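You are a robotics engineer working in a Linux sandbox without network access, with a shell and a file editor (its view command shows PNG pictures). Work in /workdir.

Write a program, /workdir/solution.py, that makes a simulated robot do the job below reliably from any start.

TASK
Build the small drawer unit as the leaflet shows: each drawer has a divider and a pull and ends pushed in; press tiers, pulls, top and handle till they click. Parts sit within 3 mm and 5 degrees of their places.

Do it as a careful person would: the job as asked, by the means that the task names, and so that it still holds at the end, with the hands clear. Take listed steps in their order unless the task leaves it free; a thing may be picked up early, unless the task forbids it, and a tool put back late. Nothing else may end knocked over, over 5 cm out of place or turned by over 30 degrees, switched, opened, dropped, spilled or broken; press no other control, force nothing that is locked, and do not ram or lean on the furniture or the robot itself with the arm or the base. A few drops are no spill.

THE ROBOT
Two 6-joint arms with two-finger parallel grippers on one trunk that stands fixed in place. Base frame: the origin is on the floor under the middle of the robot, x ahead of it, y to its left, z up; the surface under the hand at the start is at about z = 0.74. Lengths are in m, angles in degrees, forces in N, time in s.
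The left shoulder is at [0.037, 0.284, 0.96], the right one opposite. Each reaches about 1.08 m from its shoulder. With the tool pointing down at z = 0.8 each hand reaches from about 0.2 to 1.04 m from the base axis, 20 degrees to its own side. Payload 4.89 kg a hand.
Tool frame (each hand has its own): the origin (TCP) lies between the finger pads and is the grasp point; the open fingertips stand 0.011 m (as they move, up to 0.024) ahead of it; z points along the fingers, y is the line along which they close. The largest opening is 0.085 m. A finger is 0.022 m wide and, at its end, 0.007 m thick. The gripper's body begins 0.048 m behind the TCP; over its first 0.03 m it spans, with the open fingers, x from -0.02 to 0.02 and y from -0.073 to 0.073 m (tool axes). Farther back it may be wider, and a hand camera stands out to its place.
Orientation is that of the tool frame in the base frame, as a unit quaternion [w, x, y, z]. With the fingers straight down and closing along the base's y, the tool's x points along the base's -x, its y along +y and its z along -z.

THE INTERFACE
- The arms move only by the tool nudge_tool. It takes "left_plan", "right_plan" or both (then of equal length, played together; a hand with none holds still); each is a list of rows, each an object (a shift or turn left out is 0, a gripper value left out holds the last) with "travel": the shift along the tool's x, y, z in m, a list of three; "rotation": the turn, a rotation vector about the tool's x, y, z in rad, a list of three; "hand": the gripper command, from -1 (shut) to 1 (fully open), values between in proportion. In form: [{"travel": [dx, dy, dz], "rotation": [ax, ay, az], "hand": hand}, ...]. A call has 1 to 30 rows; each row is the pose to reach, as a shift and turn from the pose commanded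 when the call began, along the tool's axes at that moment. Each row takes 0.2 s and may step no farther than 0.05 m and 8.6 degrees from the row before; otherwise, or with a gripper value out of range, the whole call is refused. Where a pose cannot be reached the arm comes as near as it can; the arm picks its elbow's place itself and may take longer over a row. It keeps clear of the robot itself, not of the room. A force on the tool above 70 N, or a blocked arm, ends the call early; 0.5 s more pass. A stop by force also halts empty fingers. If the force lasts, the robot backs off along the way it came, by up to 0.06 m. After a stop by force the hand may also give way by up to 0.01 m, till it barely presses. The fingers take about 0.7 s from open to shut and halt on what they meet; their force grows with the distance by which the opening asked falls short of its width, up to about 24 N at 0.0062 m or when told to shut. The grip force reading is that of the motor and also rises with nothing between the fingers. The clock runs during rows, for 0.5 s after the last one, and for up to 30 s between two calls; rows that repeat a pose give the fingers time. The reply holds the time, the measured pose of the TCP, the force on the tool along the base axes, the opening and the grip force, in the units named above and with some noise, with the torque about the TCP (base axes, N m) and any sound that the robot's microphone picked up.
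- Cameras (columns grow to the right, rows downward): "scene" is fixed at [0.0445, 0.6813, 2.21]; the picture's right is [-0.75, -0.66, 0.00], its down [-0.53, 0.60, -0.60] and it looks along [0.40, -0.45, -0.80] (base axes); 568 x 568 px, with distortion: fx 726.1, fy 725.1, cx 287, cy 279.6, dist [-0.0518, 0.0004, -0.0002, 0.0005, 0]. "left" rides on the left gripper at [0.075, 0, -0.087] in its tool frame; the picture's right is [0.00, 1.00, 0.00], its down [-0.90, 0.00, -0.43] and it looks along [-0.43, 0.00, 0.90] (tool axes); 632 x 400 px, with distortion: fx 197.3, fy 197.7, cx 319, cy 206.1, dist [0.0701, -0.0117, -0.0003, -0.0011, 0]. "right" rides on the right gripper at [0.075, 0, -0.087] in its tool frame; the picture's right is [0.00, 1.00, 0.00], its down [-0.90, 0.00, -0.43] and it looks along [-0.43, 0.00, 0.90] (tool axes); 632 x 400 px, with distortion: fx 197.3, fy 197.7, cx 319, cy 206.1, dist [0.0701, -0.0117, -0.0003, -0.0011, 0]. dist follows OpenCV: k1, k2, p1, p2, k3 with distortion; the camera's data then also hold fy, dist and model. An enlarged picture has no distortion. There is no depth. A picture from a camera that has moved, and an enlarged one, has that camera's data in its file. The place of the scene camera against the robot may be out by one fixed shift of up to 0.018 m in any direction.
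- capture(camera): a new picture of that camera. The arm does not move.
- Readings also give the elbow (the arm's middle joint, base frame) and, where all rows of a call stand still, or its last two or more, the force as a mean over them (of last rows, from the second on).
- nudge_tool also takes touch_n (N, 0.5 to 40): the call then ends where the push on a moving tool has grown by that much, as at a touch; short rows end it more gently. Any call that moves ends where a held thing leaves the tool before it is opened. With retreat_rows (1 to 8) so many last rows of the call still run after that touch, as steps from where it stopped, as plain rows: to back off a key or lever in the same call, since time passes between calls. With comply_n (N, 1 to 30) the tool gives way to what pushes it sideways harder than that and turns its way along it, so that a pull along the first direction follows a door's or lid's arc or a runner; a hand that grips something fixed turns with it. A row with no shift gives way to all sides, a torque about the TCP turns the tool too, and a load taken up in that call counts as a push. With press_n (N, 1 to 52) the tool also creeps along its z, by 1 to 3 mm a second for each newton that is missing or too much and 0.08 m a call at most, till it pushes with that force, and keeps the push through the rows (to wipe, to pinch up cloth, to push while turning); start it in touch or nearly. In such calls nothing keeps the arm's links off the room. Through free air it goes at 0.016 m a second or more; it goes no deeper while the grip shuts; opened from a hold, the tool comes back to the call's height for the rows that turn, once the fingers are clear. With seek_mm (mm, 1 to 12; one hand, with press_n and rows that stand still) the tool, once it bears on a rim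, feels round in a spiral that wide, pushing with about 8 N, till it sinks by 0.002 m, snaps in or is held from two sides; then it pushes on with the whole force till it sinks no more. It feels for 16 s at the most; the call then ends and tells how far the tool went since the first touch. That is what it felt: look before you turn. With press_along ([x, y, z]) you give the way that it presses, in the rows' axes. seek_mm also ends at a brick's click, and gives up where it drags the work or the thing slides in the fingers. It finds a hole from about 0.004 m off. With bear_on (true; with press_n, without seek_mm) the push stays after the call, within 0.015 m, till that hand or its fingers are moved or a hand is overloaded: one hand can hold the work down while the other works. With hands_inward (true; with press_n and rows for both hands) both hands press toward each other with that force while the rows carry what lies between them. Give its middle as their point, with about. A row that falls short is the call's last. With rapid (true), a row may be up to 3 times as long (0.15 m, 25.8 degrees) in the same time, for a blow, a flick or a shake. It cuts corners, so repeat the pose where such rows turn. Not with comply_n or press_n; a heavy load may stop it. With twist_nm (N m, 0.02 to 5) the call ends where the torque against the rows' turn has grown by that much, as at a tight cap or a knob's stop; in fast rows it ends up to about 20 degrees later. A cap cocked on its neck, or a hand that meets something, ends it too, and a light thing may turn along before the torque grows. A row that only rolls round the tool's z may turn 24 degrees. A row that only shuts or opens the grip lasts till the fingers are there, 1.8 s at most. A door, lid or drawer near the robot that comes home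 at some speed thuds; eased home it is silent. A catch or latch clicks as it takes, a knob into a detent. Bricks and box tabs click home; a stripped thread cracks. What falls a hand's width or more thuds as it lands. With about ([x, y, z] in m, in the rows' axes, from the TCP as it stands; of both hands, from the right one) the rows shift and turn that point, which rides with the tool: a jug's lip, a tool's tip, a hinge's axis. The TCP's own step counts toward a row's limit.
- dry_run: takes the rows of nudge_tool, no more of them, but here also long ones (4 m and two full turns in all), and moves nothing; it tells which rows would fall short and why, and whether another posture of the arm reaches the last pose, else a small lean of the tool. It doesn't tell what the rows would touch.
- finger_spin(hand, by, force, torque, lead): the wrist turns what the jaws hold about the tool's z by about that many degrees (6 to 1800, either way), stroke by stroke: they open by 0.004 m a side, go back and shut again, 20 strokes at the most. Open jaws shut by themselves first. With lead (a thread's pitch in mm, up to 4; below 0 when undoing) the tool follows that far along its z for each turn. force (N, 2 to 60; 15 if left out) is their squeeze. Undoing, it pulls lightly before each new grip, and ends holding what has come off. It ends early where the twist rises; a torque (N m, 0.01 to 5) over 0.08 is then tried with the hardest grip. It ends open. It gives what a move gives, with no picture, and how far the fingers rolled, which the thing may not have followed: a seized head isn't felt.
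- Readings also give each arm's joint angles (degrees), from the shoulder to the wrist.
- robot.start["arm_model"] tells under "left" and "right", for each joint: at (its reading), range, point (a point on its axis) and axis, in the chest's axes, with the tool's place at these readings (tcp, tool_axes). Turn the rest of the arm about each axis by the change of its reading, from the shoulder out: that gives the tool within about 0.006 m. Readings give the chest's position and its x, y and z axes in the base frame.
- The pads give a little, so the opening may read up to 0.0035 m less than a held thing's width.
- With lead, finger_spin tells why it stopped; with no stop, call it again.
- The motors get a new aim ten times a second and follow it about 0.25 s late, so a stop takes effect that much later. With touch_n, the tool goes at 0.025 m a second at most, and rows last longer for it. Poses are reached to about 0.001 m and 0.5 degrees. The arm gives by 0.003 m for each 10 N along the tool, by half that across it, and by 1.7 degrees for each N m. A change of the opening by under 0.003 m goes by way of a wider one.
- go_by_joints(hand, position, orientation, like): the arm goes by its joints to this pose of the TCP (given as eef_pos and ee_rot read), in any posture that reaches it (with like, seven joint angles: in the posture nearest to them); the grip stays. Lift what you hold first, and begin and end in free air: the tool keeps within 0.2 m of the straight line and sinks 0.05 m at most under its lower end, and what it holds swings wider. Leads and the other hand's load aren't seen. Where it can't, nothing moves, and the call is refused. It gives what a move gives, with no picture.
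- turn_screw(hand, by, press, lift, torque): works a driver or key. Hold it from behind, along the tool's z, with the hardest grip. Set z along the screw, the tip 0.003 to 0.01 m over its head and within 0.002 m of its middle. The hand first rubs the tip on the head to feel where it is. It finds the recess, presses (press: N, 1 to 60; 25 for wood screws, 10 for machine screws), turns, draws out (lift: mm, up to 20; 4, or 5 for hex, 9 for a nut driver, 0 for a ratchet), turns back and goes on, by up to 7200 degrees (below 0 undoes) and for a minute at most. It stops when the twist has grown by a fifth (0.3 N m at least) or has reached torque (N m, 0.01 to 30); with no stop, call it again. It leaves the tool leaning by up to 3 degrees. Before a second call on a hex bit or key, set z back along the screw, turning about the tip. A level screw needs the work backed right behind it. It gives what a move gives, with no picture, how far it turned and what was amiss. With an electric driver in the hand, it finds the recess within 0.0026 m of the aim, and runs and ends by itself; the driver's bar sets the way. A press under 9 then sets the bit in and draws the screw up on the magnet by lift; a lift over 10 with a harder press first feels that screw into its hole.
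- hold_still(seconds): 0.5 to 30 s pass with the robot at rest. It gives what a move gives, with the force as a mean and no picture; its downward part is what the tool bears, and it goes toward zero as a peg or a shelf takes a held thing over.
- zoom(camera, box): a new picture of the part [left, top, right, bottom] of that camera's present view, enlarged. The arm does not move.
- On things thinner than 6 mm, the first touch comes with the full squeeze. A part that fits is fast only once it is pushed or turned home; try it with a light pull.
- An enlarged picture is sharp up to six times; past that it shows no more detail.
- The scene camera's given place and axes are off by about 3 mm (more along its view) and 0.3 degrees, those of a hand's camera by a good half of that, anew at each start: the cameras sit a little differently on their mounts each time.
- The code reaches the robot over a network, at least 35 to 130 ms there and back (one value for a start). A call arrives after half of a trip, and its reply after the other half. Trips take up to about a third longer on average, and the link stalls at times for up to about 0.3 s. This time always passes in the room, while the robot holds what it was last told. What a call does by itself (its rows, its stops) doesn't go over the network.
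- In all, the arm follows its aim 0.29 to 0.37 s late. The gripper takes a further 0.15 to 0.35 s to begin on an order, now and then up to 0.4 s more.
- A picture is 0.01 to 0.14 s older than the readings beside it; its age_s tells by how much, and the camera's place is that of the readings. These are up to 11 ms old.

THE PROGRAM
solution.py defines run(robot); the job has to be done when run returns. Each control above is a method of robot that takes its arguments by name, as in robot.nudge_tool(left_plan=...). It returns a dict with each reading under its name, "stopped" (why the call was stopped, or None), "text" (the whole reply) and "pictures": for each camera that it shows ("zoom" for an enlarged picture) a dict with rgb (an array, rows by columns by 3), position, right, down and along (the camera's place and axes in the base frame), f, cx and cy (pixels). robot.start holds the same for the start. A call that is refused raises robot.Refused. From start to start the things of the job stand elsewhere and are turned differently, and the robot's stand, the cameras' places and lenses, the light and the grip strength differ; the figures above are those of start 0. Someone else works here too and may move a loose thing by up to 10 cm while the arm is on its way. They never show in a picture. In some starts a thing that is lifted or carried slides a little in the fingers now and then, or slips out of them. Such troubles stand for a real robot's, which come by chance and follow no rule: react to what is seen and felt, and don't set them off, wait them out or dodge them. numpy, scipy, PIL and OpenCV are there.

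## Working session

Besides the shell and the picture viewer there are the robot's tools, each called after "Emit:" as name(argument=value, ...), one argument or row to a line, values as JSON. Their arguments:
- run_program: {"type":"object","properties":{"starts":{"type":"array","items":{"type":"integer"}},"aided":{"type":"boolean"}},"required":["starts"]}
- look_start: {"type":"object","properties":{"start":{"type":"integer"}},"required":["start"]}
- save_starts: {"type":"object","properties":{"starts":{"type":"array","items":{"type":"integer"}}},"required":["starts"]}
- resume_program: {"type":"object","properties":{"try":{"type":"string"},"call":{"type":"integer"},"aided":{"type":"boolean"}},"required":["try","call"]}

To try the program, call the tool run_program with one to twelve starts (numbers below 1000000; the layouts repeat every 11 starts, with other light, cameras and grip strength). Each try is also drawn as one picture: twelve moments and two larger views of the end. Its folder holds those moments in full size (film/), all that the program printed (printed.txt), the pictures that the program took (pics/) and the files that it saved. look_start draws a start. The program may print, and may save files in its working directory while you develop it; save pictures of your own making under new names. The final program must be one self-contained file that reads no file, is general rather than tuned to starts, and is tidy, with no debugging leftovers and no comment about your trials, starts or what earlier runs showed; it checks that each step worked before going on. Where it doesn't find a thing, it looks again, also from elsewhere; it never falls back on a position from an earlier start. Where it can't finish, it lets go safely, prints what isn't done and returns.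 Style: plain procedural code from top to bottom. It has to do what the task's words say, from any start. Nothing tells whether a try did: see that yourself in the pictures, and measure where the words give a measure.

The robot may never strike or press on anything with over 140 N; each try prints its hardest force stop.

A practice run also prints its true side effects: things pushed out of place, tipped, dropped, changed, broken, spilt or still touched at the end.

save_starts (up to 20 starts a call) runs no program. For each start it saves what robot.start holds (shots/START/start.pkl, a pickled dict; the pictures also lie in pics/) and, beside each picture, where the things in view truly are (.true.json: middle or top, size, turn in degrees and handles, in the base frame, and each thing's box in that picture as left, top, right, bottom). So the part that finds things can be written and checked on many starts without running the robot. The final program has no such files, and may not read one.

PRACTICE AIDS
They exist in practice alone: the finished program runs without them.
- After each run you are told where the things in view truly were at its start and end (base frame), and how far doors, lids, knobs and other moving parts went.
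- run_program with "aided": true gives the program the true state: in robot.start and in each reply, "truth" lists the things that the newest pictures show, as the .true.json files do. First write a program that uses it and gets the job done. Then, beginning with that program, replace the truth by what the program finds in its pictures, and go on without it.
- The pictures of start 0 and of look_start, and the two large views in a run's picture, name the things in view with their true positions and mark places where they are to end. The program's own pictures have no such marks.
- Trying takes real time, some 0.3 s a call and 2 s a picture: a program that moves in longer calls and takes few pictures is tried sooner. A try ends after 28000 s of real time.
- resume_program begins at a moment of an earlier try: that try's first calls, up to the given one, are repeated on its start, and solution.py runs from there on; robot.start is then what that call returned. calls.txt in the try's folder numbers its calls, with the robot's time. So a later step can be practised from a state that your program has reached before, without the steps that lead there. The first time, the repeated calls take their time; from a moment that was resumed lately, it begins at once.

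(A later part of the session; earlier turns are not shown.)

```bash
cd /workdir && cat dev/p4_find.py
```

```text
# -------------------------------------------------------------- the survey

# Stops of both hands: x, the left and the right y, height, yaw and tilt.
SURVEYS = (
    [(0.775, 0.36, -0.16, 0.28, 0, 0), (0.895, 0.36, -0.16, 0.28, 0, 15),
     (0.895, 0.1, -0.42, 0.28, 0, 15), (0.775, 0.1, -0.42, 0.28, 0, 0)],
    [(0.72, 0.05, -0.52, 0.27, -30, 0), (0.88, 0.2, -0.52, 0.27, 0, 20),
     (0.86, 0.24, -0.29, 0.27, -60, 0), (0.72, 0.24, -0.29, 0.27, 60, 0)])
CLOSE_VIEWS = [(0.76, 0.2, -0.26, 0.16, -115, 0), (0.78, 0.2, -0.26, 0.17, 0, 10), (0.76, 0.22, -0.28, 0.16, 115, 0)]


def list_parts():
    for colour in ("grey", "yellow", "purple"):
        new_part(colour + " tier", "tier", colour)
    new_part("top tray", "tray", "white")
    for kind, colour in (("drawer", "white"), ("pull", "teal")):
        for number in (1, 2, 3):
            new_part("%s %d" % (kind, number), kind, colour)
    rack = new_part("rack", "rack", "wood")
    for slot in range(3):
        mount(new_part("divider %d" % (slot + 1), "divider", "grey"), rack, pose((0, 0.035 * slot, 0.006)))
    new_part("handle", "handle", "grey")


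def overview(stops):
    """Both hands take a picture at each stop."""
    pictures = []
    for x, left_y, right_y, height, yaw, tilt in stops:
        goals = {hand: pose((x, y, world["table"] + height), tool_axes(yaw * SIDE[hand], tilt))
                 for hand, y in zip(HANDS, (left_y, right_y))}
        paths = {hand: sweep(hand, world["aim"][hand], goal) for hand, goal in goals.items()}
        if play({hand: path + path[-1:] for hand, path in paths.items()}) and world["reply"]["stopped"]:
            raise RuntimeError("the hands were stopped during the survey")
        for hand in HANDS:
            lens = world["lens"][hand]
            pictures.append(snap(hand, (lens["cx"] - 190, 0, lens["cx"] + 190, 240)))
    return pictures


def find(part, pictures):
    """Looks for an upright part, with all that rests on it."""
    rack, last = named("rack"), part["last"]
    if part["placed"]:
        top = max((copy for copy in with_riders(part, np.eye(4)) if copy["kind"] in HOLLOW),
                  key=lambda copy: copy["pose"][2, 3])
        tops = proposals(top, pictures, world["table"] + top["pose"][2, 3], (last[:3, 3], 0.15), 8)
        poses = [min((place @ pose(axes=turn(UP, yaw)) @ inverse(top["pose"]) for yaw in (0, 180)),
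                     key=lambda each: apart(last, each)[1]) for place in tops]
    elif part["kind"] == "handle" and rack["pose"] is not None:
        holes = rack["pose"] @ pose((0, 0.107, 0.007))
        poses = [holes] + proposals(part, pictures, world["table"] + 0.016, (holes[:3, 3], 0.06), 8)
    else:
        poses = proposals(part, pictures, world["table"], ((0.9, 0.0), 1.0), 12)
    place, quality = best_pose(part, pictures, poses)
    if quality > 0.2:
        put(part, place)


def confirm(part, pictures):
    """Checks that a part, and what lies loose on it, is about where it was; if not, it is lost."""
    place, quality = best_pose(part, pictures, [part["pose"]])
    if quality < 0.2:
        return lose(part)
    put(part, place)
    if part["base"] is not None:
        part["seat"] = inverse(part["base"]["pose"]) @ place


# ------------------------------------------------------------- fallen parts

LOOK_ALIKES = ({"white", "grey"}, {"hand", "grey"}, {"hand", "white"}, {"wood", "yellow"})


def paint(image, picture, frame, boxes, value):
    """Fills the outlines of the boxes, a little grown."""
    boxes = boxes + 0.002 * np.tile((-1, 1), 3)
    corners = boxes[:, [(x, y, z) for x in (0, 1) for y in (2, 3) for z in (4, 5)]]
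    for spots in np.clip(8 * pixels(picture, carry(frame, corners)), -1e6, 1e6).astype(np.int32):
        cv2.fillConvexPoly(image, cv2.convexHull(spots), value, shift=3)


def evidence(picture, part):
    """A half-size picture: 1 where only the part explains a colour, -1 where it isn't, 0 where it may hide."""
    bare, other_colour, like_colour, white_floor, grey_ground = range(5)
    blocks = []
    for frame, boxes, _, colour in covers_in(picture, [part]):
        alike = colour == part["colour"] or {colour, part["colour"]} in LOOK_ALIKES
        for box in boxes:
            floor = min(box[1] - box[0], box[3] - box[2]) > 0.07 and box[5] < 0.02 and frame[2, 2] > 0.99
            label = like_colour if alike else bare if floor else other_colour
            if floor and (colour, part["colour"]) == ("white", "grey"):
                label = white_floor
            if (colour, part["colour"]) == ("grey", "white"):
                label = grey_ground
            blocks.append((carry(frame, box.reshape(3, 2).T)[:, 2].max(), frame, box, label))
    labels = np.zeros(picture["rgb"].shape[:2], np.uint8)
    for _, frame, box, label in sorted(blocks, key=lambda block: block[0]):
        paint(labels, picture, frame, box[None], label)
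    shown, light = 2 * colour_mask(picture, part["colour"]) - 1, tints(picture)[..., 2]
    lit = cv2.dilate(light * (labels == white_floor), np.ones((int(0.15 * picture["f"]),) * 2, np.uint8))
    patches = cv2.morphologyEx(np.maximum(shown, 0), cv2.MORPH_OPEN, np.ones((5, 5)))
    values = np.choose(labels, [shown, patches, 0 * shown, np.clip((lit - light - 0.5) / 0.25, -1, 1),
                                patches * (1 - colour_mask(picture, "grey"))])
    return {"hand": picture["hand"], "tools": picture["tools"], "rgb": cv2.pyrDown(values),
            "f": picture["f"] / 2, "cx": picture["cx"] / 2, "cy": picture["cy"] / 2}


def new_edges(picture, part):
    """The edges that no known thing explains, at half size: a smooth field of twice the angle across them."""
    dx, dy = (cv2.Sobel(shades(picture), -1, *way) / 4 for way in ((1, 0), (0, 1)))
    slope = np.sqrt((dx * dx + dy * dy).sum(2)) + 1e-6
    sharp = np.clip((slope - cv2.GaussianBlur(slope, (0, 0), 2.5)) / 0.04, 0, 1)
    field = np.dstack([(dx * dx - dy * dy).sum(2), 2 * (dx * dy).sum(2)]) * (sharp / slope ** 2)[..., None]
    for other in others_than(part):
        for spot in edge_samples([other], np.eye(4), picture, 1)[1]:
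            cv2.circle(field, (round(spot[0]), round(spot[1])), 4, (0, 0), -1)
    for frame, boxes, _, _ in covers_in(picture, world["parts"]):
        paint(field, picture, frame, boxes, (0, 0))
    return sum(weight * cv2.GaussianBlur(cv2.pyrDown(field), (0, 0), blur) for weight, blur in ((1.3, 1.0), (3.5, 4.0)))


def gap_to_all(points, part):
    """How far points are from whatever the part could rest on."""
    return np.minimum(np.minimum(points[:, 2] - world["table"], gap_to_room(points) + 0.008),
                      gap_to_parts(points, others_than(part), 0.08))


def likely_spots(part, views, searched=()):
    """Points at which all views show the part's colour, the likeliest first: near the way that it was carried."""
    size = np.linalg.norm(part["shape"]["high"] - part["shape"]["low"])
    heights, levels = np.arange(0.003, 0.2, 0.007), []
    for height in heights:
        ground = table_grid(MAP_STEP, height)
        total, count = 0, 0
        for view in views:
            spots = pixels(view, ground)
            total, count = total + in_frame(view, spots) * sample(view["rgb"], spots), count + in_frame(view, spots)
        level = (world["margin"] > 0) * (reach_to(ground) < 1.04) * np.maximum(0, total / (count + 1)) ** 2
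        points = ground[level > 0]
        supported, free = gap_to_all(points, part) < size / 3, gap_to_room(points) > size / 12 - 0.009
        level[level > 0] *= supported * np.where(free, 1, 0.1)
        levels.append(level)
    field = ndimage.gaussian_filter(np.dstack(levels), (size / 6 / MAP_STEP, size / 6 / MAP_STEP, 0.8))
    if part["trail"]:
        away = np.linalg.norm((ground[:, :, None] - part["trail"])[..., :2], axis=3).min(2)[..., None]
        field *= 0.15 * (away < 0.2 + 0.015 * len(part["searched"])) + 0.85 * np.exp(-(away / 0.1) ** 2)
    for spot in searched:
        field[np.linalg.norm((ground - spot)[..., :2], axis=2) < size / 2 + 0.02] *= 0.2
    found = []
    while len(found) < 4 and field.max() > 0.002:
        i, j, k = np.unravel_index(field.argmax(), field.shape)
        found.append(table_grid(MAP_STEP, heights[k])[i, j])
        field[np.linalg.norm((ground - found[-1])[..., :2], axis=2) < size / 2 + 0.02] = 0
    return found


def likeness(part, views, axes, middles):
    """How well the part, in each of many poses, covers what the views show of its colour and of new edges."""
    shape = part["shape"]
    skin, points, ahead = (middles[:, None] + (each - shape["middle"]) @ axes.transpose(0, 2, 1) for each in (
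        shape["probes"], shape["points"][:70], shape["points"][:70] + MM * shape["along"][:70]))
    total = -100 * np.maximum(0, world["table"] - skin[..., 2].min(1))
    for view in views:
        spots = pixels(view, points)
        dx, dy = np.moveaxis(pixels(view, ahead) - spots, -1, 0)
        even, odd = np.moveaxis(sample(view["edges"], spots), -1, 0)
        edges = (even * (dy * dy - dx * dx) - odd * 2 * dx * dy) / (dx * dx + dy * dy + 0.05)
        total += (sample(view["rgb"], pixels(view, skin)) + 1.5 * in_frame(view, spots) * edges).mean(1) / len(views)
    return total


def match_colour(part, views, spot):
    """Unlike poses near the spot, some level and some in any turn, at which the part suits the views best."""
    shape, rng = part["shape"], world["rng"]
    level = [turn(UP, yaw) @ turn(axis, angle) for yaw in range(0, 360, 6)
             for axis, angle in (((1, 0, 0), 0), ((1, 0, 0), 90), ((1, 0, 0), 180), ((1, 0, 0), 270), ((0, 1, 0), 90))]
    found = []
    for axes, freedom in ((np.array(level), UP), (Rotation.random(900, 0).as_matrix(), np.ones(3))):
        middles, best = np.tile(spot, (len(axes), 1)), np.full(len(axes), -np.inf)
        for scale in np.geomspace(1, 0.1, 130):
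            steps = scale * rng.standard_normal((len(axes), 6)) * (rng.random((len(axes), 6)) < 0.5)
            turned = Rotation.from_rotvec(0.25 * freedom * steps[:, 3:]).as_matrix() @ axes
            moved = middles + (0.005 + 0.06 * shape["high"][0]) * steps[:, :3]
            tried = likeness(part, views, turned, moved)
            better = tried > best
            axes[better], middles[better], best[better] = turned[better], moved[better], tried[better]
            keep = np.argsort(-best)[:max(100, int(0.98 * len(axes)))]
            axes, middles, best = axes[keep], middles[keep], best[keep]
        unlike = []
        for each, middle in zip(axes, middles):
            if all(np.abs((each * other[:3, :3]).sum(0)).min() < 0.97 for other in unlike):
                unlike.append(pose(middle - each @ shape["middle"], each))
        found += unlike[:5]
    return found


def fit_freely(part, pictures, poses):
    """Of the poses and their half turns, each fitted in every way, the one that explains most edges, and its fit."""
    def fitted(place, shift, swing, rough):
        result = fit_at(part, place, pictures, [shift] * 3 + [swing] * 3, rough)
        return result["move"] @ place, result

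    def half_turns(place):
        return [place] + [spun(place, carry(place, part["shape"]["middle"]), axis, 180) for axis in place[:3, :3].T]

    def worst_first(options):
        return sorted(options, key=lambda option: option[1]["gain"])

    swing = 5 if part["kind"] == "pull" else 3
    ranked = worst_first(fitted(each, 3, swing, True) for place in poses for each in half_turns(place))
    best = worst_first(fitted(place, 1.5, swing / 2, False) for place, _ in ranked[-4:])[-1]
    return worst_first(fitted(place, 1.5, swing / 2, False) for place in half_turns(best[0]))[-1]


def look_around(part, spot):
    """Pictures of a spot from four sides."""
    marker, pictures = dict(part, pose=pose(spot - part["shape"]["middle"])), []
    for _ in range(4):
        options = [(viewpoint(hand, [marker], pictures), hand) for hand in HANDS]
        if any(view for view, _ in options):
            (_, tool), hand = min((option for option in options if option[0]), key=lambda option: option[0][0])
            travel(hand, tool)
            pictures.append(look(hand, [marker], 0.045))
    return pictures


def is_well_seen(part, place, pictures):
    """Whether the pictures show a place from unlike sides, and a divider there not just by its edge."""
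    rays = np.array([camera_of(picture)[:3, 3] - place[:3, 3] for picture in pictures])
    rays /= np.linalg.norm(rays, axis=1, keepdims=True)
    return (rays @ rays.T).min() < 0.53 and (part["kind"] != "divider" or np.abs(rays @ place[:3, 1]).max() > 0.3)


def recognise(part, spot, pictures, far_views):
    """Notes how the part lies, and in which other part if any, if the pictures show it near the spot."""
    views = [dict(evidence(picture, part), edges=new_edges(picture, part)) for picture in pictures]
    spot = next((each for each in likely_spots(part, views + far_views) if np.linalg.norm(each - spot) < 0.08), spot)
    place, result = fit_freely(part, pictures, match_colour(part, views, spot))
    if (not is_sound(result, 0.52) or not is_well_seen(part, place, pictures)
            or not -0.012 < gap_to_all(carry(place, part["shape"]["skin"]), part).min() < 0.006
            or likeness(part, views, place[None, :3, :3], carry(place, [part["shape"]["middle"]])) < 0.7):
        return
    if part["kind"] == "divider":
        middle, face = carry(place, part["shape"]["middle"]), place[:3, 1] * np.sign(place[2, 1])
        if face[2] > np.cos(np.radians(4)):
            place = spun(place, middle, np.cross(face, UP), np.degrees(1))
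        if place[2, 2] < 0:
            place = spun(place, middle, place[:3, 0], 180)
    part["astray"] = True
    put(part, place)
    for other in sorted(others_than(part), key=lambda other: other["pose"][2, 3]):
        inside = np.abs(carry(inverse(other["pose"]), centre_of(part))[:2]) < 0.9 * other["shape"]["high"][:2]
        if other["kind"] in HOLLOW and inside.all() and other["pose"][2, 3] < centre_of(part)[2] - 0.002:
            mount(part, other, inverse(other["pose"]) @ place)


def hunt(part, pictures):
    """Looks closely wherever a missing part's colour shows; the part may lie in any way."""
    far_views = [evidence(picture, part) for picture in pictures]
    for spot in likely_spots(part, far_views, part["searched"]):
        recognise(part, spot, look_around(part, spot), far_views)
        if part["pose"] is not None:
            break
        part["searched"].append(spot)


def survey():
    """Finds out where every part is, looking from more places if one is missing. Returns the pictures."""
    pictures = overview(SURVEYS[0])
    if not world["tint"]:
        learn_table_tint(pictures)
        outline_table(pictures)
    for part in mounted_on(None):
        if part["pose"] is not None and not holder_of(part):
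            confirm(part, pictures)
    for stops in ([], SURVEYS[1]):
        missing = [part for part in mounted_on(None) if part["pose"] is None and not part["astray"]]
        pictures += overview(stops) if missing else []
        for part in missing:
            find(part, pictures)
    for part in mounted_on(None):
        if part["placed"] and part["pose"] is None:
            put(part, part["last"])
    for part in others_than():
        if part["base"] is not None and not part["placed"]:
            confirm(part, pictures)
    return pictures
```

```bash
cd /workdir && cat dev/p6_build.py
```

```text
# ------------------------------------------------------------------ joining

# Where each kind of part sits on its base, and how far above that it first meets the base.
SEATS = {"drawer": (0, -0.001, 0.003), "pull": (0, -0.06957, 0.018), "divider": (0, 0.0121, 0.0024),
         "tier": (0, 0, 0.044), "tray": (0, 0, 0.044), "handle": (0, 0, 0.0043)}
RIMS = {"drawer": 0.047, "pull": 0.018, "divider": 0.034, "tier": 0.006, "tray": 0.006, "handle": 0.009}
# A part that is stopped between these heights over its seat may slide in along a chamfer, if pushed on with this force.
CHAMFERS = {"drawer": (0.006, 0.02, 4), "pull": (0.0035, 0.01, 5), "divider": (0.006, 0.02, 4),
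            "tier": (0.0035, 0.008, 8), "tray": (0.0035, 0.008, 8), "handle": (0.0058, 0.0125, 9)}
PRESS_SPOTS = {"pull": (0, 0.006, 0.018), "tier": (0, 0, 0.003), "tray": (0, 0, 0.003), "handle": (0, 0, 0.0407)}

# Drawers and dividers go in leaning, so that one lower edge finds its wall first: that edge's x, z and the lean.
LEANING = {"drawer": [(42.5, 50, 6), (42.5, 36, 6), (46, 36, 6), (46, 36, 0), (45, 30, 0), (45, -4, 0)],
           "divider": [(40, 39, 6), (40, 28, 6), (43.2, 28, 6), (43.2, 28, 0), (42.4, 22, 0), (42.4, -4, 0)]}

# Offsets in mm at which a part is tried in turn; those that lean find their x by themselves.
SEARCH = [(0, 0), (0, 0), (0, 1), (0, -1), (1, 0), (-1, 0), (0, 1.9), (0, -1.9),
          (1, 1), (-1, -1), (1, -1), (-1, 1), (1.9, 0), (-1.9, 0)]
LEANING_SEARCH = [(0, 0), (0, -0.9), (0, 0.9), (-1.2, 0), (0, -1.8), (0, 1.8), (1.2, 0), (0, 0),
                  (-1.2, 0.9), (1.2, -0.9), (0, -2.7), (0, 2.7), (-2.2, -0.5), (2.2, 0.5)]


def way_in(kind):
    """Where a part is lowered, from its seat: a drawer comes down further forward, and then slides in."""
    return pose((0, -0.02 * (kind == "drawer"), 0))


def descent(kind):
    """The poses, from its seat, through which a part is lowered. The handle stops short, not to jolt the stack."""
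    if kind not in LEANING:
        return [pose((0.004 if kind == "handle" else -0.002) * UP)]
    edge = pose((-SHAPES[kind]["high"][0], 0, 0))
    return [pose((x * MM, 0, z * MM), turn((0, 1, 0), lean)) @ edge for x, z, lean in LEANING[kind]]


def plan_joining(part, base):
    place = base["pose"] @ pose(SEATS[part["kind"]])
    places = [place, place @ pose(axes=turn(UP, 180))] if part["kind"] in SYMMETRIC else [place]
    return plan_move(part, places, 36, way_in(part["kind"]))


def insert(part, base, seat):
    """Lowers the held part onto its seat; where it lands on a rim it is lifted and tried again."""
    hand, kind = holder_of(part), part["kind"]
    entry, gate = seat @ way_in(kind), pose((RIMS[kind] + 0.005) * UP)
    hover = shifted(base["pose"] @ entry @ gate, 0.022 * UP) @ inverse(part["grip"])
    travel(hand, hover)
    watch(OTHER[hand], [part, base])
    if apart(world["aim"][hand], hover)[0] > 0.01:
        travel(hand, hover)
    for attempt, (x, y) in enumerate(LEANING_SEARCH if kind in LEANING else SEARCH):
        if attempt % 2 == 0:
            pictures = [look(hand, [part], 0.03 if kind == "pull" else 0.015), look(OTHER[hand], [part, base])]
            refit_in_hand(hand, pictures)
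            if kind in TWO_FACED and attempt == 0:
                check_front(hand, pictures)
            if not follow(base, pictures):
                raise RuntimeError("the %s is not where it was" % base["name"])
            if plan_joining(part, base) is None:
                raise RuntimeError("the %s sits badly in the fingers" % part["name"])
        aim = base["pose"] @ entry @ pose((x * MM, y * MM, 0))
        clicks = world["clicks"]
        if guide(hand, [shifted(aim @ gate, 0.022 * UP * (attempt == 0)), aim @ gate], 0.004, touch_n=6):
            raise RuntimeError("the %s was stopped above its seat" % part["name"])
        steps = [aim @ step for step in descent(kind)]
        guide(hand, steps, 0.0025, touch_n=3)
        low, high, force = CHAMFERS[kind]
        if low < part["pose"][2, 3] - aim[2, 3] < high and world["clicks"] <= clicks:
            guide(hand, steps[-1:], 0.0015, touch_n=force)
        if opening_of(hand) < 0.0007:
            raise RuntimeError("the %s has left the fingers" % part["name"])
        height = part["pose"][2, 3] - aim[2, 3]
        if height < (0.01 if kind in LEANING else low) or world["clicks"] > clicks:
            break
        guide(hand, [shifted(part["pose"], (gate[2, 3] - height + 0.002) * UP)], 0.004)
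    else:
        raise RuntimeError("the %s does not go onto its seat" % part["name"])
    if kind == "drawer":
        guide(hand, [base["pose"] @ place @ pose((0, MM, height + MM)) for place in (entry, seat)], touch_n=4)
    let_go(hand)


def fingertip_plan(spots, ways, fits=lambda tool: True):
    """The best hand and pose, if any, for the shut fingertips to touch one of the spots, pointing one of the ways."""
    for spot in spots:
        options = []
        for hand, axes in itertools.product(HANDS, ways):
            tool = pose(spot - axes[:, 2] * tip_ahead(0), axes)
            near = tool @ pose(-0.012 * UP)
            cost = max(strain(hand, tool), strain(hand, shifted(near, 0.06 * UP)))
            if np.isfinite(cost) and clearance(near, 0, others_than()) > 0.003 and fits(tool):
                distance, angle = apart(world["aim"][hand], near)
                options.append((cost + 5 * distance + angle / 200 + lean_of(tool) / 30, hand, tool))
        if options:
            return min(options, key=lambda option: option[0])[1:]
    return None, None


def ways_out(part):
    """Level shifts of a part, first those that run into nothing, keep it supported, and leave most room around it."""
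    others, centre = others_than(part), centre_of(part)
    skin = carry(part["pose"], part["shape"]["skin"]) + 0.002 * UP
    foot = np.r_[centre[:2], skin[:, 2].min()]
    walls = np.vstack([carry(other["pose"], other["shape"]["skin"]) for other in others])
    options = []
    for length, yaw in itertools.product((0.008, 0.016, 0.028, 0.045), range(0, 360, 30)):
        shift = length * turn(UP, yaw)[:, 0]
        spot, distances = (foot + shift)[None], np.linalg.norm((walls - foot - shift)[:, :2], axis=1)
        room = sum(distances[walls[:, 2] > foot[2] + height].min(initial=enough)
                   for height, enough in ((0.002, 0.045), (0.05, 0.08)))
        room += min(0.05, gap_to_room(spot)[0]) + 2 * min(0.06, table_margin(spot)[0])
        depth = max(-gap_to_parts(skin + share * shift, others, 0.0).min() for share in np.linspace(0.2, 1, 9))
        cost = 20 * depth + 3 * gap_to_all(spot, part)[0] + max(0, reach_to(spot)[0] - 0.8) - room
        options.append((cost + 0.012 * world["rng"].random(), shift))
    return [shift for _, shift in sorted(options, key=lambda option: option[0])]


def drag(part, shift):
    """Slides a part along with the shut fingertips on its top. Returns whether they get at it."""
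    skin, centre = carry(part["pose"], box_skin(part["shape"]["boxes"], 0.003)), centre_of(part)
    spots = [centre + distance * shift / np.linalg.norm(shift) for distance in (0, 0.004, 0.008, 0.012)]
    for spot in spots:
        spot[2] = skin[np.argsort(np.linalg.norm((skin - spot)[:, :2], axis=1))[:60], 2].max()
    hand, tool = fingertip_plan(
        spots, [tool_axes(yaw, tilt) for yaw in range(0, 360, 15) for tilt in (0, -15, 15, 30, 45)],
        lambda each: all(clearance(shifted(each, 0.003 * UP + step), 0, others_than(part)) > 0.002
                         for step in (0, shift, 0.03 * UP)))
    if hand is None:
        return False
    travel(hand, shifted(tool, 0.07 * UP), 0)
    go(hand, shifted(tool, 0.008 * UP), 0.008, touch_n=4)
    if go(hand, shifted(tool, -0.008 * UP), 0.001, touch_n=3):
        go(hand, shifted(world["aim"][hand], shift - 0.7 * MM * UP), 0.003, touch_n=10)
    go(hand, within_reach(hand, shifted(world["aim"][hand], 0.07 * UP)), 0.008)
    return True


def tug(part, shift):
    """Shifts a part in a loose grasp. Returns whether there is one."""
    for hand, grasp in itertools.islice(picks_of(part, [] if lies_flat(part) else loose_grasps_on(part)), 20):
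        tool = part["pose"] @ grasp["tool"]
        gaps = [clearance(shifted(tool, share * shift), grasp["opening"], others_than(part)) for share in (0.5, 1)]
        if min(gaps) > 0.0016:
            travel(hand, lifted(part, part["pose"], tool), grasp["opening"])
            go(hand, tool, 0.005, touch_n=4)
            set_fingers(hand, 0)
            go(hand, shifted(world["aim"][hand], shift + 2 * MM * UP), 0.004, touch_n=6)
            set_fingers(hand, grasp["opening"])
            go(hand, within_reach(hand, lifted(part, part["pose"], world["aim"][hand])), 0.008, touch_n=10)
            return True
    return False


def dislodge(part):
    """Shifts a part that no proper grasp gets at, and looks how it lies then."""
    shift = next((each for each in ways_out(part)[:10] if tug(part, each) or drag(part, each)), None)
    spot, base = centre_of(part), part["base"]
    lose(part)
    if shift is None:
        part["searched"].append(spot)
        raise RuntimeError("the fingers don't get at the %s" % part["name"])
    pictures = look_around(part, spot + shift)
    if base is None or follow(base, pictures):
        recognise(part, spot + shift, pictures, [])
    if part["pose"] is None:
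        raise RuntimeError("the %s is not seen after shifting it" % part["name"])


def press(part):
    """Presses a part down with the shut fingertips, ever harder, till it clicks."""
    hand, tool = fingertip_plan(carry(part["pose"], [PRESS_SPOTS[part["kind"]]]),
                                [tool_axes(yaw_of(part["pose"]) + yaw) for yaw in (0, 90, 180, 270)])
    if hand is None:
        raise RuntimeError("the fingertips don't get at the %s" % part["name"])
    above, clicks = shifted(tool, 0.06 * UP), world["clicks"]
    travel(hand, above, 0)
    go(hand, shifted(tool, 0.008 * UP), 0.012, touch_n=5)
    for depth in (3, 6, 8, 10, 12):
        if go(hand, shifted(tool, -depth * MM * UP), 0.002) or world["clicks"] > clicks or force_on(hand)[2] > 12:
            break
    play({hand: straight(world["aim"][hand], shifted(tool, 0.004 * UP), 0.003) + straight(tool, above, 0.015)})
    return hand


def inspect(part, base, seat, hand):
    """Looks how a part lies on its base. Returns how far that is from its seat, in m and degrees, if it is seen."""
    pictures = [look(hand, [part], 0.03 if part["kind"] == "pull" else 0.015), look(OTHER[hand], [part, base])]
    follow(base, pictures)
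    result, home = {"edges": -1.0}, base["pose"] @ seat
    left_at = shifted(home, (part["pose"] - home)[:3, 3] * (1, 1, 0))
    for place in (home, left_at, shifted(home, RIMS[part["kind"]] * UP)):
        if result["edges"] < 0.62:
            other = fit_at(part, place, pictures, (1.2, 1.2, 1.5, 1.5, 1.5, 1))
            if other["edges"] > result["edges"] + 0.04:
                result = dict(other, place=other["move"] @ place)
    if not is_sound(result, 0.35):
        return np.inf, np.inf
    mount(part, base, inverse(base["pose"]) @ result["place"])
    return apart(seat, part["seat"])


def join(part, base, plan):
    """Sets a part onto its base, presses it if it has to click, and checks how it sits."""
    hand, seat = plan["hand"], inverse(base["pose"]) @ plan["place"]
    if not holder_of(part):
        pick_up(part, plan)
    clicking, clicks, pops = part["kind"] in PRESS_SPOTS, world["clicks"], world["pops"]
    insert(part, base, seat)
    distance, angle = inspect(part, base, seat, hand)
    if clicking and world["clicks"] <= clicks and distance < CHAMFERS[part["kind"]][0] + 0.0005:
        distance, angle = inspect(part, base, seat, press(part))
    allowed = 0.004 if not clicking else 0.003 if world["pops"] > pops else 0.0015
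    if world["clicks"] <= clicks and (distance > allowed or angle > 4):
        part["astray"] = True
        raise RuntimeError("the %s does not sit right" % part["name"])
    part.update(placed=True, fast=clicking, astray=False)
    if part["kind"] == "drawer":
        seat = upright(*part["seat"][:2, 3], seat[2, 3], yaw_of(part["seat"]))
    mount(part, base, seat)


def push_in(drawer):
    """Pushes a drawer home by its pull."""
    front = drawer["base"]["pose"]
    inward = front[:3, 1]
    knob = carry(drawer["pose"] @ pose(SEATS["pull"]), (0, -0.012, 0.009))
    hand, tool = fingertip_plan([knob - 0.006 * inward - 0.006 * UP],
                                [tool_axes(yaw_of(front) + 90, tilt) for tilt in (45, 55)])
    if hand is None:
        raise RuntimeError("the fingertips don't get at the %s" % drawer["name"])
    back = shifted(tool, -0.02 * inward)
    travel(hand, shifted(back, -0.02 * inward), 0)
    go(hand, back, 0.005)
    go(hand, shifted(tool, (standing_out(drawer) + 0.002) * inward), 0.002, touch_n=6)
    mount(drawer, drawer["base"], pose(SEATS["drawer"]))
    go(hand, shifted(back, -0.02 * inward), 0.005)


def drawers_out(limit):
    """Looks at the front of the unit. Returns the drawers that stand out by more than the limit, top one first."""
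    drawers = [part for part in world["parts"] if part["kind"] == "drawer" and part["placed"]]
    pulls = [part for part in world["parts"] if part["kind"] == "pull" and part["placed"]]
    rest_hands()
    for hand in HANDS:
        watch(hand, pulls)
    pictures = [look(hand, drawers + pulls, 0.02) for hand in HANDS]
    seen = [drawer for drawer in sorted(drawers, key=lambda each: -each["pose"][2, 3]) if follow(drawer, pictures)]
    out = [drawer for drawer in seen if standing_out(drawer) > limit]
    if not out and len(seen) < len(drawers):
        raise RuntimeError("not every drawer is seen in the unit")
    return out


# ------------------------------------------------------------------ the job

def still_to_do():
    """The leaflet's steps that are left: the name or kind of each part, and the part that it goes onto."""
    def fitted(kind, base):
        return next((part for part in world["parts"] if part["kind"] == kind and part["placed"]
                     and base is not None and part["base"] is base), None)

    steps, base = [], None
    for name in ("grey tier", "purple tier", "yellow tier", "top tray", "handle"):
        part = named(name)
        steps += [] if part["placed"] else [(name, base)]
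        if part["kind"] == "tier":
            drawer = fitted("drawer", part)
            steps += [(kind, onto) for kind, onto in (("drawer", part), ("pull", drawer), ("divider", drawer))
                      if fitted(kind, onto) is None]
        base = part
    return steps


def rearrange(part, then=lambda moved: True):
    """Makes one move toward having a part where then(part) holds.

    The part is stood on a free place, passed to the other hand, or laid where
    that is possible; failing these, room is made around it.
    """
    plan = plan_parking(part, then)
    if plan:
        return set_down(part, plan)
    plan = plan_handover(part)
    if plan:
        return hand_over(part, plan)
    if holder_of(part):
        return lay_down(holder_of(part))
    part["astray"] = True
    plan = part["pose"][2, 2] < 0.9 and plan_parking(part, plan_handover, as_it_lies(part))
    if plan:
        return set_down(part, plan)
    skin = carry(part["pose"], part["shape"]["skin"])
    for other in sorted(others_than(part), key=lambda other: gap_to_parts(skin, [other], 0.2).min()):
        movable = not other["placed"] and not mounted_on(other)
        plan = movable and gap_to_parts(skin, [other], 0.05).min() < 0.04 and plan_parking(other)
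        if plan:
            return set_down(other, plan)
    return dislodge(part)


def lay_foundation(grey):
    """Makes one move toward having the grey tier on a clear site."""
    if "site" not in world:
        world["site"] = choose_site()
    site = world["site"]
    if in_the_way(site):
        return rearrange(grey if holder_of(grey) else in_the_way(site)[0])
    plan = plan_move(grey, [site], rescue=grey["astray"])
    if plan is None:
        return rearrange(grey, lambda moved: plan_move(moved, [site]))
    set_down(grey, plan)
    grey["placed"] = True


def is_entangled(part):
    """Whether a part lies in, on or against one that isn't kept in the rack."""
    others = [other for other in others_than(part) if other["kind"] in STEADY]
    return gap_to_parts(carry(part["pose"], part["shape"]["skin"]), others).min() < 0.005


def advance(wanted, base):
    """Makes one move toward the next step. What is in a hand comes first, then what has fallen."""
    parts = [part for part in others_than() if wanted in (part["name"], part["kind"]) and not part["placed"]]
    if not parts:
        raise RuntimeError("no %s is to be seen" % wanted)
    fallen = [part for part in others_than() if part["astray"]
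              and (part["kind"] in STEADY or part["kind"] == wanted and is_entangled(part))]
    urgent = [part for part in others_than() if holder_of(part)] or fallen
    if urgent and all(urgent[0] is not part for part in parts):
        return rearrange(urgent[0])
    if base is None:
        return lay_foundation(parts[0])
    parts.sort(key=lambda part: not part["astray"])
    parts = urgent[:1] or [part for part in parts if part["base"] is base] or parts
    plans = [(plan_joining(part, base), part) for part in parts]
    if any(plan for plan, _ in plans):
        plan, part = min((each for each in plans if each[0]), key=lambda each: each[0]["cost"])
        return join(part, base, plan)
    blockers = in_the_way(named("grey tier")["pose"])
    if blockers and not urgent:
        return rearrange(blockers[0])
    return rearrange(parts[0], lambda moved: plan_joining(moved, base))


def rest_hands():
    """Takes both hands up and out of the way."""
    for hand in sorted(HANDS, key=lambda each: -world["aim"][each][2, 3]):
        travel(hand, resting_tool(hand))


def back_off():
    """Notes what has slipped out of the fingers, and draws the hands away from whatever they are close to."""
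    for hand, part in world["held"].items():
        if part is not None:
            set_fingers(hand, 0)
            if opening_of(hand) < 0.0007:
                lose(part)
                world["held"][hand], part["astray"] = None, True
    for hand in sorted(HANDS, key=lambda each: world["held"][each] is not None):
        tool, load = tool_at(hand), world["held"][hand]
        if gap_between_arms(hand, tool, tool_at(OTHER[hand])) < 0:
            go(hand, tool @ pose(-0.1 * UP), 0.01, touch_n=20)
        elif clearance(tool, opening_of(hand), others_than(load), load) < 0.015:
            go(hand, within_reach(hand, shifted(tool, 0.06 * UP)), 0.006, touch_n=20)


def take_stock():
    """Finds out where everything is, at the start or after a step went wrong."""
    if world["calibrated"]:
        back_off()
        for hand, part in world["held"].items():
            if part is not None and (world["setbacks"] > 1 or not fingers_hold(hand, part["grasp"])):
                lay_down(hand)
        rest_hands()
        pictures = survey()
    else:
        pictures = survey() + overview(CLOSE_VIEWS)
        calibrate(pictures, 3.0)
        for part in mounted_on(None):
            if part["pose"] is not None:
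                confirm(part, pictures)
        calibrate(pictures, 1.0)
        world["calibrated"] = True
        map_obstacles(pictures)
    for part in mounted_on(None):
        if part["pose"] is None and part["kind"] != "rack":
            hunt(part, pictures)
    if all(part["pose"] is not None for part in world["parts"]):
        map_obstacles(pictures)


def run(robot):
    begin(robot)
    list_parts()
    unsure, finished, moves = True, False, collections.Counter()
    while not finished and moves[len(still_to_do())] < 14 and world["setbacks"] < 6:
        steps = still_to_do()
        moves[len(steps)] += 1
        try:
            if unsure:
                take_stock()
            if steps:
                advance(*steps[0])
            else:
                drawers = drawers_out(0.9 * MM if moves[0] < 2 else 1.7 * MM)
                for drawer in drawers:
                    push_in(drawer)
                finished = not drawers
            unsure, world["setbacks"] = False, 0
        except (RuntimeError, ValueError, robot.Refused) as trouble:
            print("Trouble:", trouble)
            unsure, world["setbacks"] = True, world["setbacks"] + 1
    for hand in HANDS:
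        try:
            if world["held"][hand] is not None:
                lay_down(hand)
            travel(hand, resting_tool(hand))
        except (RuntimeError, ValueError, robot.Refused) as trouble:
            print("Trouble:", trouble)
    left = [] if finished else [name for name, _ in still_to_do()] + ["pushing the drawers in"]
    left += ["clicking a joint"] * (sum(part["fast"] for part in world["parts"]) - world["clicks"])
    print("Not done: " + ", ".join(left) if left else "Done.")
```

```bash
cd /workdir && cat dev/p5_job.py
```

```text
# ------------------------------------------------------- picking and putting

def refit_in_hand(hand, pictures):
    """Finds how the held part really sits: it may slide and turn along the pads, but hardly across them."""
    part, tool, pads = world["held"][hand], tool_at(hand), pose(0.014 * UP)
    slide = unscrew(inverse(pads) @ part["grip"] @ part["grasp"]["tool"] @ pads) * (1, 0, 1, 0, 1, 0)
    part["pose"] = tool @ pads @ screw(slide) @ inverse(part["grasp"]["tool"] @ pads)
    sag = 0.25 if part["kind"] == "divider" else 1
    result = fit([part], pictures, tool @ pads, (1.2, 0.3 * sag, 1.2, sag, 2.5, 0.7 * sag))
    for shift, swing in ((5, 10), (10, 20)):
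        if result["edges"] < 0.55:
            wider = fit([part], pictures, tool @ pads, (shift, 0.4 * sag, shift, 2 * sag, swing, 1.5 * sag))
            result = wider if wider["edges"] > result["edges"] + 0.02 else result
    if not is_sound(result):
        raise RuntimeError("the %s is not seen in the fingers" % part["name"])
    part["pose"] = result["move"] @ part["pose"]
    part["grip"] = inverse(tool) @ part["pose"]


def check_front(hand, pictures):
    """Makes sure, before it goes in, that the held part's front is where it was thought to be."""
    part = world["held"][hand]
    about = pose(axes=turn(UP, 180))
    same, other = (fit([dict(part, pose=place)], pictures, place, (0.6, 0.6, 0.6, 0.3, 0.3, 0.3))["quality"]
                   for place in (part["pose"], part["pose"] @ about))
    if other > 1.04 * same:
        part.update(pose=part["pose"] @ about, grip=part["grip"] @ about,
                    grasp=dict(part["grasp"], tool=about @ part["grasp"]["tool"]))
        raise RuntimeError("the %s faces the other way" % part["name"])


def guide(hand, places, step=0.003, **options):
    """Takes the held part through the places."""
    path = [world["aim"][hand]]
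    for place in places:
        path += straight(path[-1], place @ inverse(world["held"][hand]["grip"]), step, 700 * step)
    return play({hand: path[1:]}, **options)


def fingers_hold(hand, grasp):
    return max(0.0007, grasp["width"] - 0.0045) < opening_of(hand) < grasp["width"] + 0.003


def close_on(hand, part, grasp):
    set_fingers(hand, 0)
    if not fingers_hold(hand, grasp):
        set_fingers(hand, grasp["opening"])
        if part["astray"]:
            lose(part)
        raise RuntimeError("the fingers did not close on the %s" % part["name"])
    part.update(base=None, astray=False, grip=inverse(grasp["tool"]), grasp=grasp, trail=[centre_of(part)], searched=[])
    world["held"] = {each: part if each == hand else None for each in HANDS}


def pick_up(part, plan):
    """Takes a part and lifts it. For one that lies flat, the fingertips first feel for what it lies on."""
    hand, grasp, thought = plan["hand"], plan["grasp"], part["pose"]
    travel(hand, lifted(part, thought, thought @ grasp["tool"]), grasp["opening"])
    if not follow(part, [look(hand, [part], 0.02)]):
        raise RuntimeError("the %s is not where it was" % part["name"])
    distance, angle = apart(thought, part["pose"])
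    if distance > 0.006 or angle > 5:
        raise RuntimeError("the %s has been moved" % part["name"])
    tool, heights = part["pose"] @ grasp["tool"], carry(part["pose"], part["shape"]["corners"])[:, 2]
    top, flat = lifted(part, part["pose"], tool), lies_flat(part)
    path = straight(world["aim"][hand], top) + straight(top, tool, 0.005)
    if flat:
        path += straight(tool, shifted(tool, -0.007 * UP), 0.001)
    if play({hand: path}, touch_n=3 if flat else 5):
        if not flat or apart(tool_at(hand), tool)[0] > 0.008:
            raise RuntimeError("the fingers met something on their way to the %s" % part["name"])
        go(hand, shifted(world["aim"][hand], 0.8 * MM * UP))
    if flat:
        tool = world["aim"][hand]
        grasp = dict(grasp, tool=inverse(part["pose"]) @ tool)
    close_on(hand, part, grasp)
    clear = shifted(tool, UP * 0.016)
    above = within_reach(hand, shifted(tool, UP * max(0.045, world["table"] + 0.066 - heights.min())))
    if play({hand: straight(tool, clear, 0.004) + straight(clear, above, 0.02)}):
        raise RuntimeError("the %s could not be lifted" % part["name"])


def let_go(hand):
    part = world["held"][hand]
    if np.linalg.norm(force_on(hand)) > 2.5:
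        go(hand, tool_at(hand), 0.004)
    world["held"][hand] = None
    set_fingers(hand, max(part["grasp"]["opening"], min(FULL_OPENING, opening_of(hand) + 0.008)))
    if go(hand, within_reach(hand, lifted(part, part["pose"], world["aim"][hand])), 0.01):
        raise RuntimeError("the hand could not draw back from the %s" % part["name"])


def hand_over(part, plan):
    """Passes a part from one hand to the other in the air."""
    giver, second = plan["hand"], plan["second"]
    taker = OTHER[giver]
    if not holder_of(part):
        pick_up(part, plan)
    first, offer = part["grasp"], plan["place"] @ inverse(part["grip"])
    travel(giver, offer)
    travel(taker, plan["place"] @ second["tool"] @ pose(-0.15 * UP), second["opening"])
    if apart(world["aim"][giver], offer)[0] > 0.01 or go(taker, world["aim"][taker] @ pose(0.08 * UP), 0.02):
        raise RuntimeError("the hands could not meet")
    refit_in_hand(giver, [look(hand, [part]) for hand in HANDS])
    tool = part["pose"] @ second["tool"]
    near = tool @ pose(-0.05 * UP)
    if (not hands_fit(part, dict(first, tool=inverse(part["grip"])), second, 0.003)
            or play({taker: straight(world["aim"][taker], near, 0.01) + straight(near, tool, 0.004)}, touch_n=4)):
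        go(taker, tool @ pose(-0.15 * UP), 0.02)
        raise RuntimeError("the other hand does not get at the %s" % part["name"])
    close_on(taker, part, second)
    set_fingers(giver, first["opening"])
    if any(go(hand, world["aim"][hand] @ pose(-0.1 * UP), 0.01) for hand in (giver, taker)):
        raise RuntimeError("the hands could not part")


def set_down(part, plan):
    """Takes a part to its place on the table."""
    hand, place = plan["hand"], plan["place"]
    if not holder_of(part):
        pick_up(part, plan)
    travel(hand, shifted(place, 0.066 * UP) @ inverse(part["grip"]))
    refit_in_hand(hand, [look(hand, [part])])
    guide(hand, [shifted(place, 0.062 * UP)], 0.01)
    for step in (0.004, 0.002):
        if part["pose"][2, 3] > place[2, 3] + 0.004:
            guide(hand, [shifted(place, -0.004 * UP)], step, touch_n=3)
    if part["pose"][2, 3] > place[2, 3] + 0.006:
        refit_in_hand(hand, [look(hand, [part])])
    if abs(part["pose"][2, 3] - place[2, 3]) > 0.006:
        raise RuntimeError("the %s met something above the table" % part["name"])
    let_go(hand)
    part.update(pose=place, astray=place[2, 2] < 0.99)
    if not follow(part, [look(hand, [part])]):
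        raise RuntimeError("the %s does not stand where it was put" % part["name"])


# ------------------------------------------------------------ making room

def outline(shape, place, border=0.0):
    return cv2.convexHull(carry(place, widened(shape, border))[:, :2].astype(np.float32))


def overlap(first, second):
    return cv2.intersectConvexConvex(first, second)[0] > 1e-7


def site_outline(site):
    """The unit's ground, with the room in front that the first drawer needs."""
    corners = carry(site, [(x, y, 0) for x in (-0.07, 0.07) for y in (-0.125, 0.077)])
    return cv2.convexHull(corners[:, :2].astype(np.float32))


def free_places(part):
    """Places for the part on the table, off the building site and away from fallen parts, the best first."""
    site = named("grey tier")["pose"] if named("grey tier")["placed"] else world.get("site")
    shape = part["shape"]
    taken = [outline(other["shape"], other["pose"], 0.04 * other["astray"]) for other in others_than(part)]
    taken += [] if site is None else [site_outline(site)]
    grid = table_grid(0.015, 0).reshape(-1, 3)
    reach, half = reach_to(grid), (shape["high"] - shape["low"])[:2].min() / 2
    good = (table_margin(grid) > half + 0.025) & (gap_to_room(grid + 0.01 * UP) > half + 0.01) & (reach < 1.04)
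    good &= gap_to_parts(grid + 0.002 * UP, others_than(part), 0.1) > half + 0.012
    costs = 25 * np.maximum(0, reach - 0.84) + 3 * np.linalg.norm(grid - part["pose"][:3, 3], axis=1)
    options, turns = [], [(yaw, turn(UP, yaw)) for yaw in range(0, 360, 30)]
    for index, (yaw, axes) in itertools.product(np.flatnonzero(good)[np.argsort(costs[good])], turns):
        place = pose(grid[index], axes)
        corners, rim = carry(place, shape["corners"]), outline(shape, place, 0.014)
        margin = table_margin(corners).min()
        if margin > 0.02 and gap_to_room(corners).min() > 0.012 and not any(overlap(rim, other) for other in taken):
            rims = [outline(shape, place, border) for border in (0.025, 0.04)]
            options.append((costs[index] + 0.25 * sum(overlap(each, other) for each in rims for other in taken)
                            + 20 * max(0, 0.06 - margin) + abs(wrapped(yaw - yaw_of(part["pose"]))) / 300, place))
        if len(options) > 4800:
            break
    return sorted(options, key=lambda option: option[0])


def as_it_lies(part):
    """The part's pose, turned as it is now, on a level at zero."""
    place = pose(axes=part["pose"][:3, :3]) @ pose(-part["shape"]["middle"])
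    return shifted(place, -carry(place, part["shape"]["skin"])[:, 2].min() * UP)


def plan_parking(part, then=lambda moved: True, lie=np.eye(4)):
    """A move that sets a part on a free place on the table, one at which then(part) holds, or None."""
    if part["kind"] not in STEADY and lie[2, 2] > 0.99:
        return None
    options = [(cost, place @ lie) for cost, place in free_places(part)]
    for _ in range(12):
        places, costs = [place for _, place in options[:400]], [2 * cost for cost, _ in options[:400]]
        plan = places and plan_move(part, places, extra=costs, rescue=part["astray"])
        if not plan:
            options = options[400:]
        elif then(dict(part, pose=plan["place"], astray=False)):
            return plan
        else:
            options = [(cost, place) for cost, place in options
                       if apart(place, plan["place"])[0] > 0.04 or apart(place, plan["place"])[1] > 45]
    return None


def lay_down(hand):
    """Lowers what a hand holds, however it hangs, onto a free place if one is in reach, and lets go."""
    part, tool = world["held"][hand], world["aim"][hand]
    hanging = centre_of(part)[2] - carry(part["pose"], part["shape"]["corners"])[:, 2].min()
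    for _, place in free_places(dict(part, shape=SHAPES["tray"])) + free_places(part):
        over = shifted(tool, place[:3, 3] + (hanging + 0.07) * UP - centre_of(part))
        if (np.isfinite(strain(hand, over) + strain(hand, shifted(over, -0.07 * UP)))
                and clearance(over, opening_of(hand), others_than(part), part) > 0.008):
            travel(hand, over)
            break
    go(hand, shifted(world["aim"][hand], (world["table"] + hanging - centre_of(part)[2] - 0.02) * UP), 0.005, touch_n=3)
    part["astray"] = True
    let_go(hand)
    lose(part)


def in_the_way(site):
    return [part for part in others_than(named("grey tier"), *world["held"].values())
            if not part["placed"] and part["kind"] in STEADY and part["base"] is None
            and overlap(outline(part["shape"], part["pose"]), site_outline(site))]


def choose_site():
    """Where to build: near both arms, away from the table's edge, with few parts in the way."""
    rack, options = named("rack"), []
    for x in np.arange(0.66, 0.851, 0.01):
        for y in np.arange(-0.12, 0.121, 0.01):
            site = upright(x, y, world["table"], -90)
            corners = carry(site, SHAPES["tier"]["corners"])
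            far = max(np.linalg.norm(site[:2, 3] - world["arms"][hand]["base"][:2]) for hand in HANDS)
            margin = table_margin(corners).min()
            at_rack = rack["pose"] is not None and overlap(
                outline(rack["shape"], rack["pose"], 0.02), site_outline(site))
            if margin > 0.03 and far < 0.89 and gap_to_room(corners).min() > 0.02 and not at_rack:
                options.append((len(in_the_way(site)) + 20 * max(0, far - 0.81) + 20 * max(0, 0.08 - margin), site))
    if not options:
        raise RuntimeError("there is no room to build")
    return min(options, key=lambda option: option[0])[1]
```

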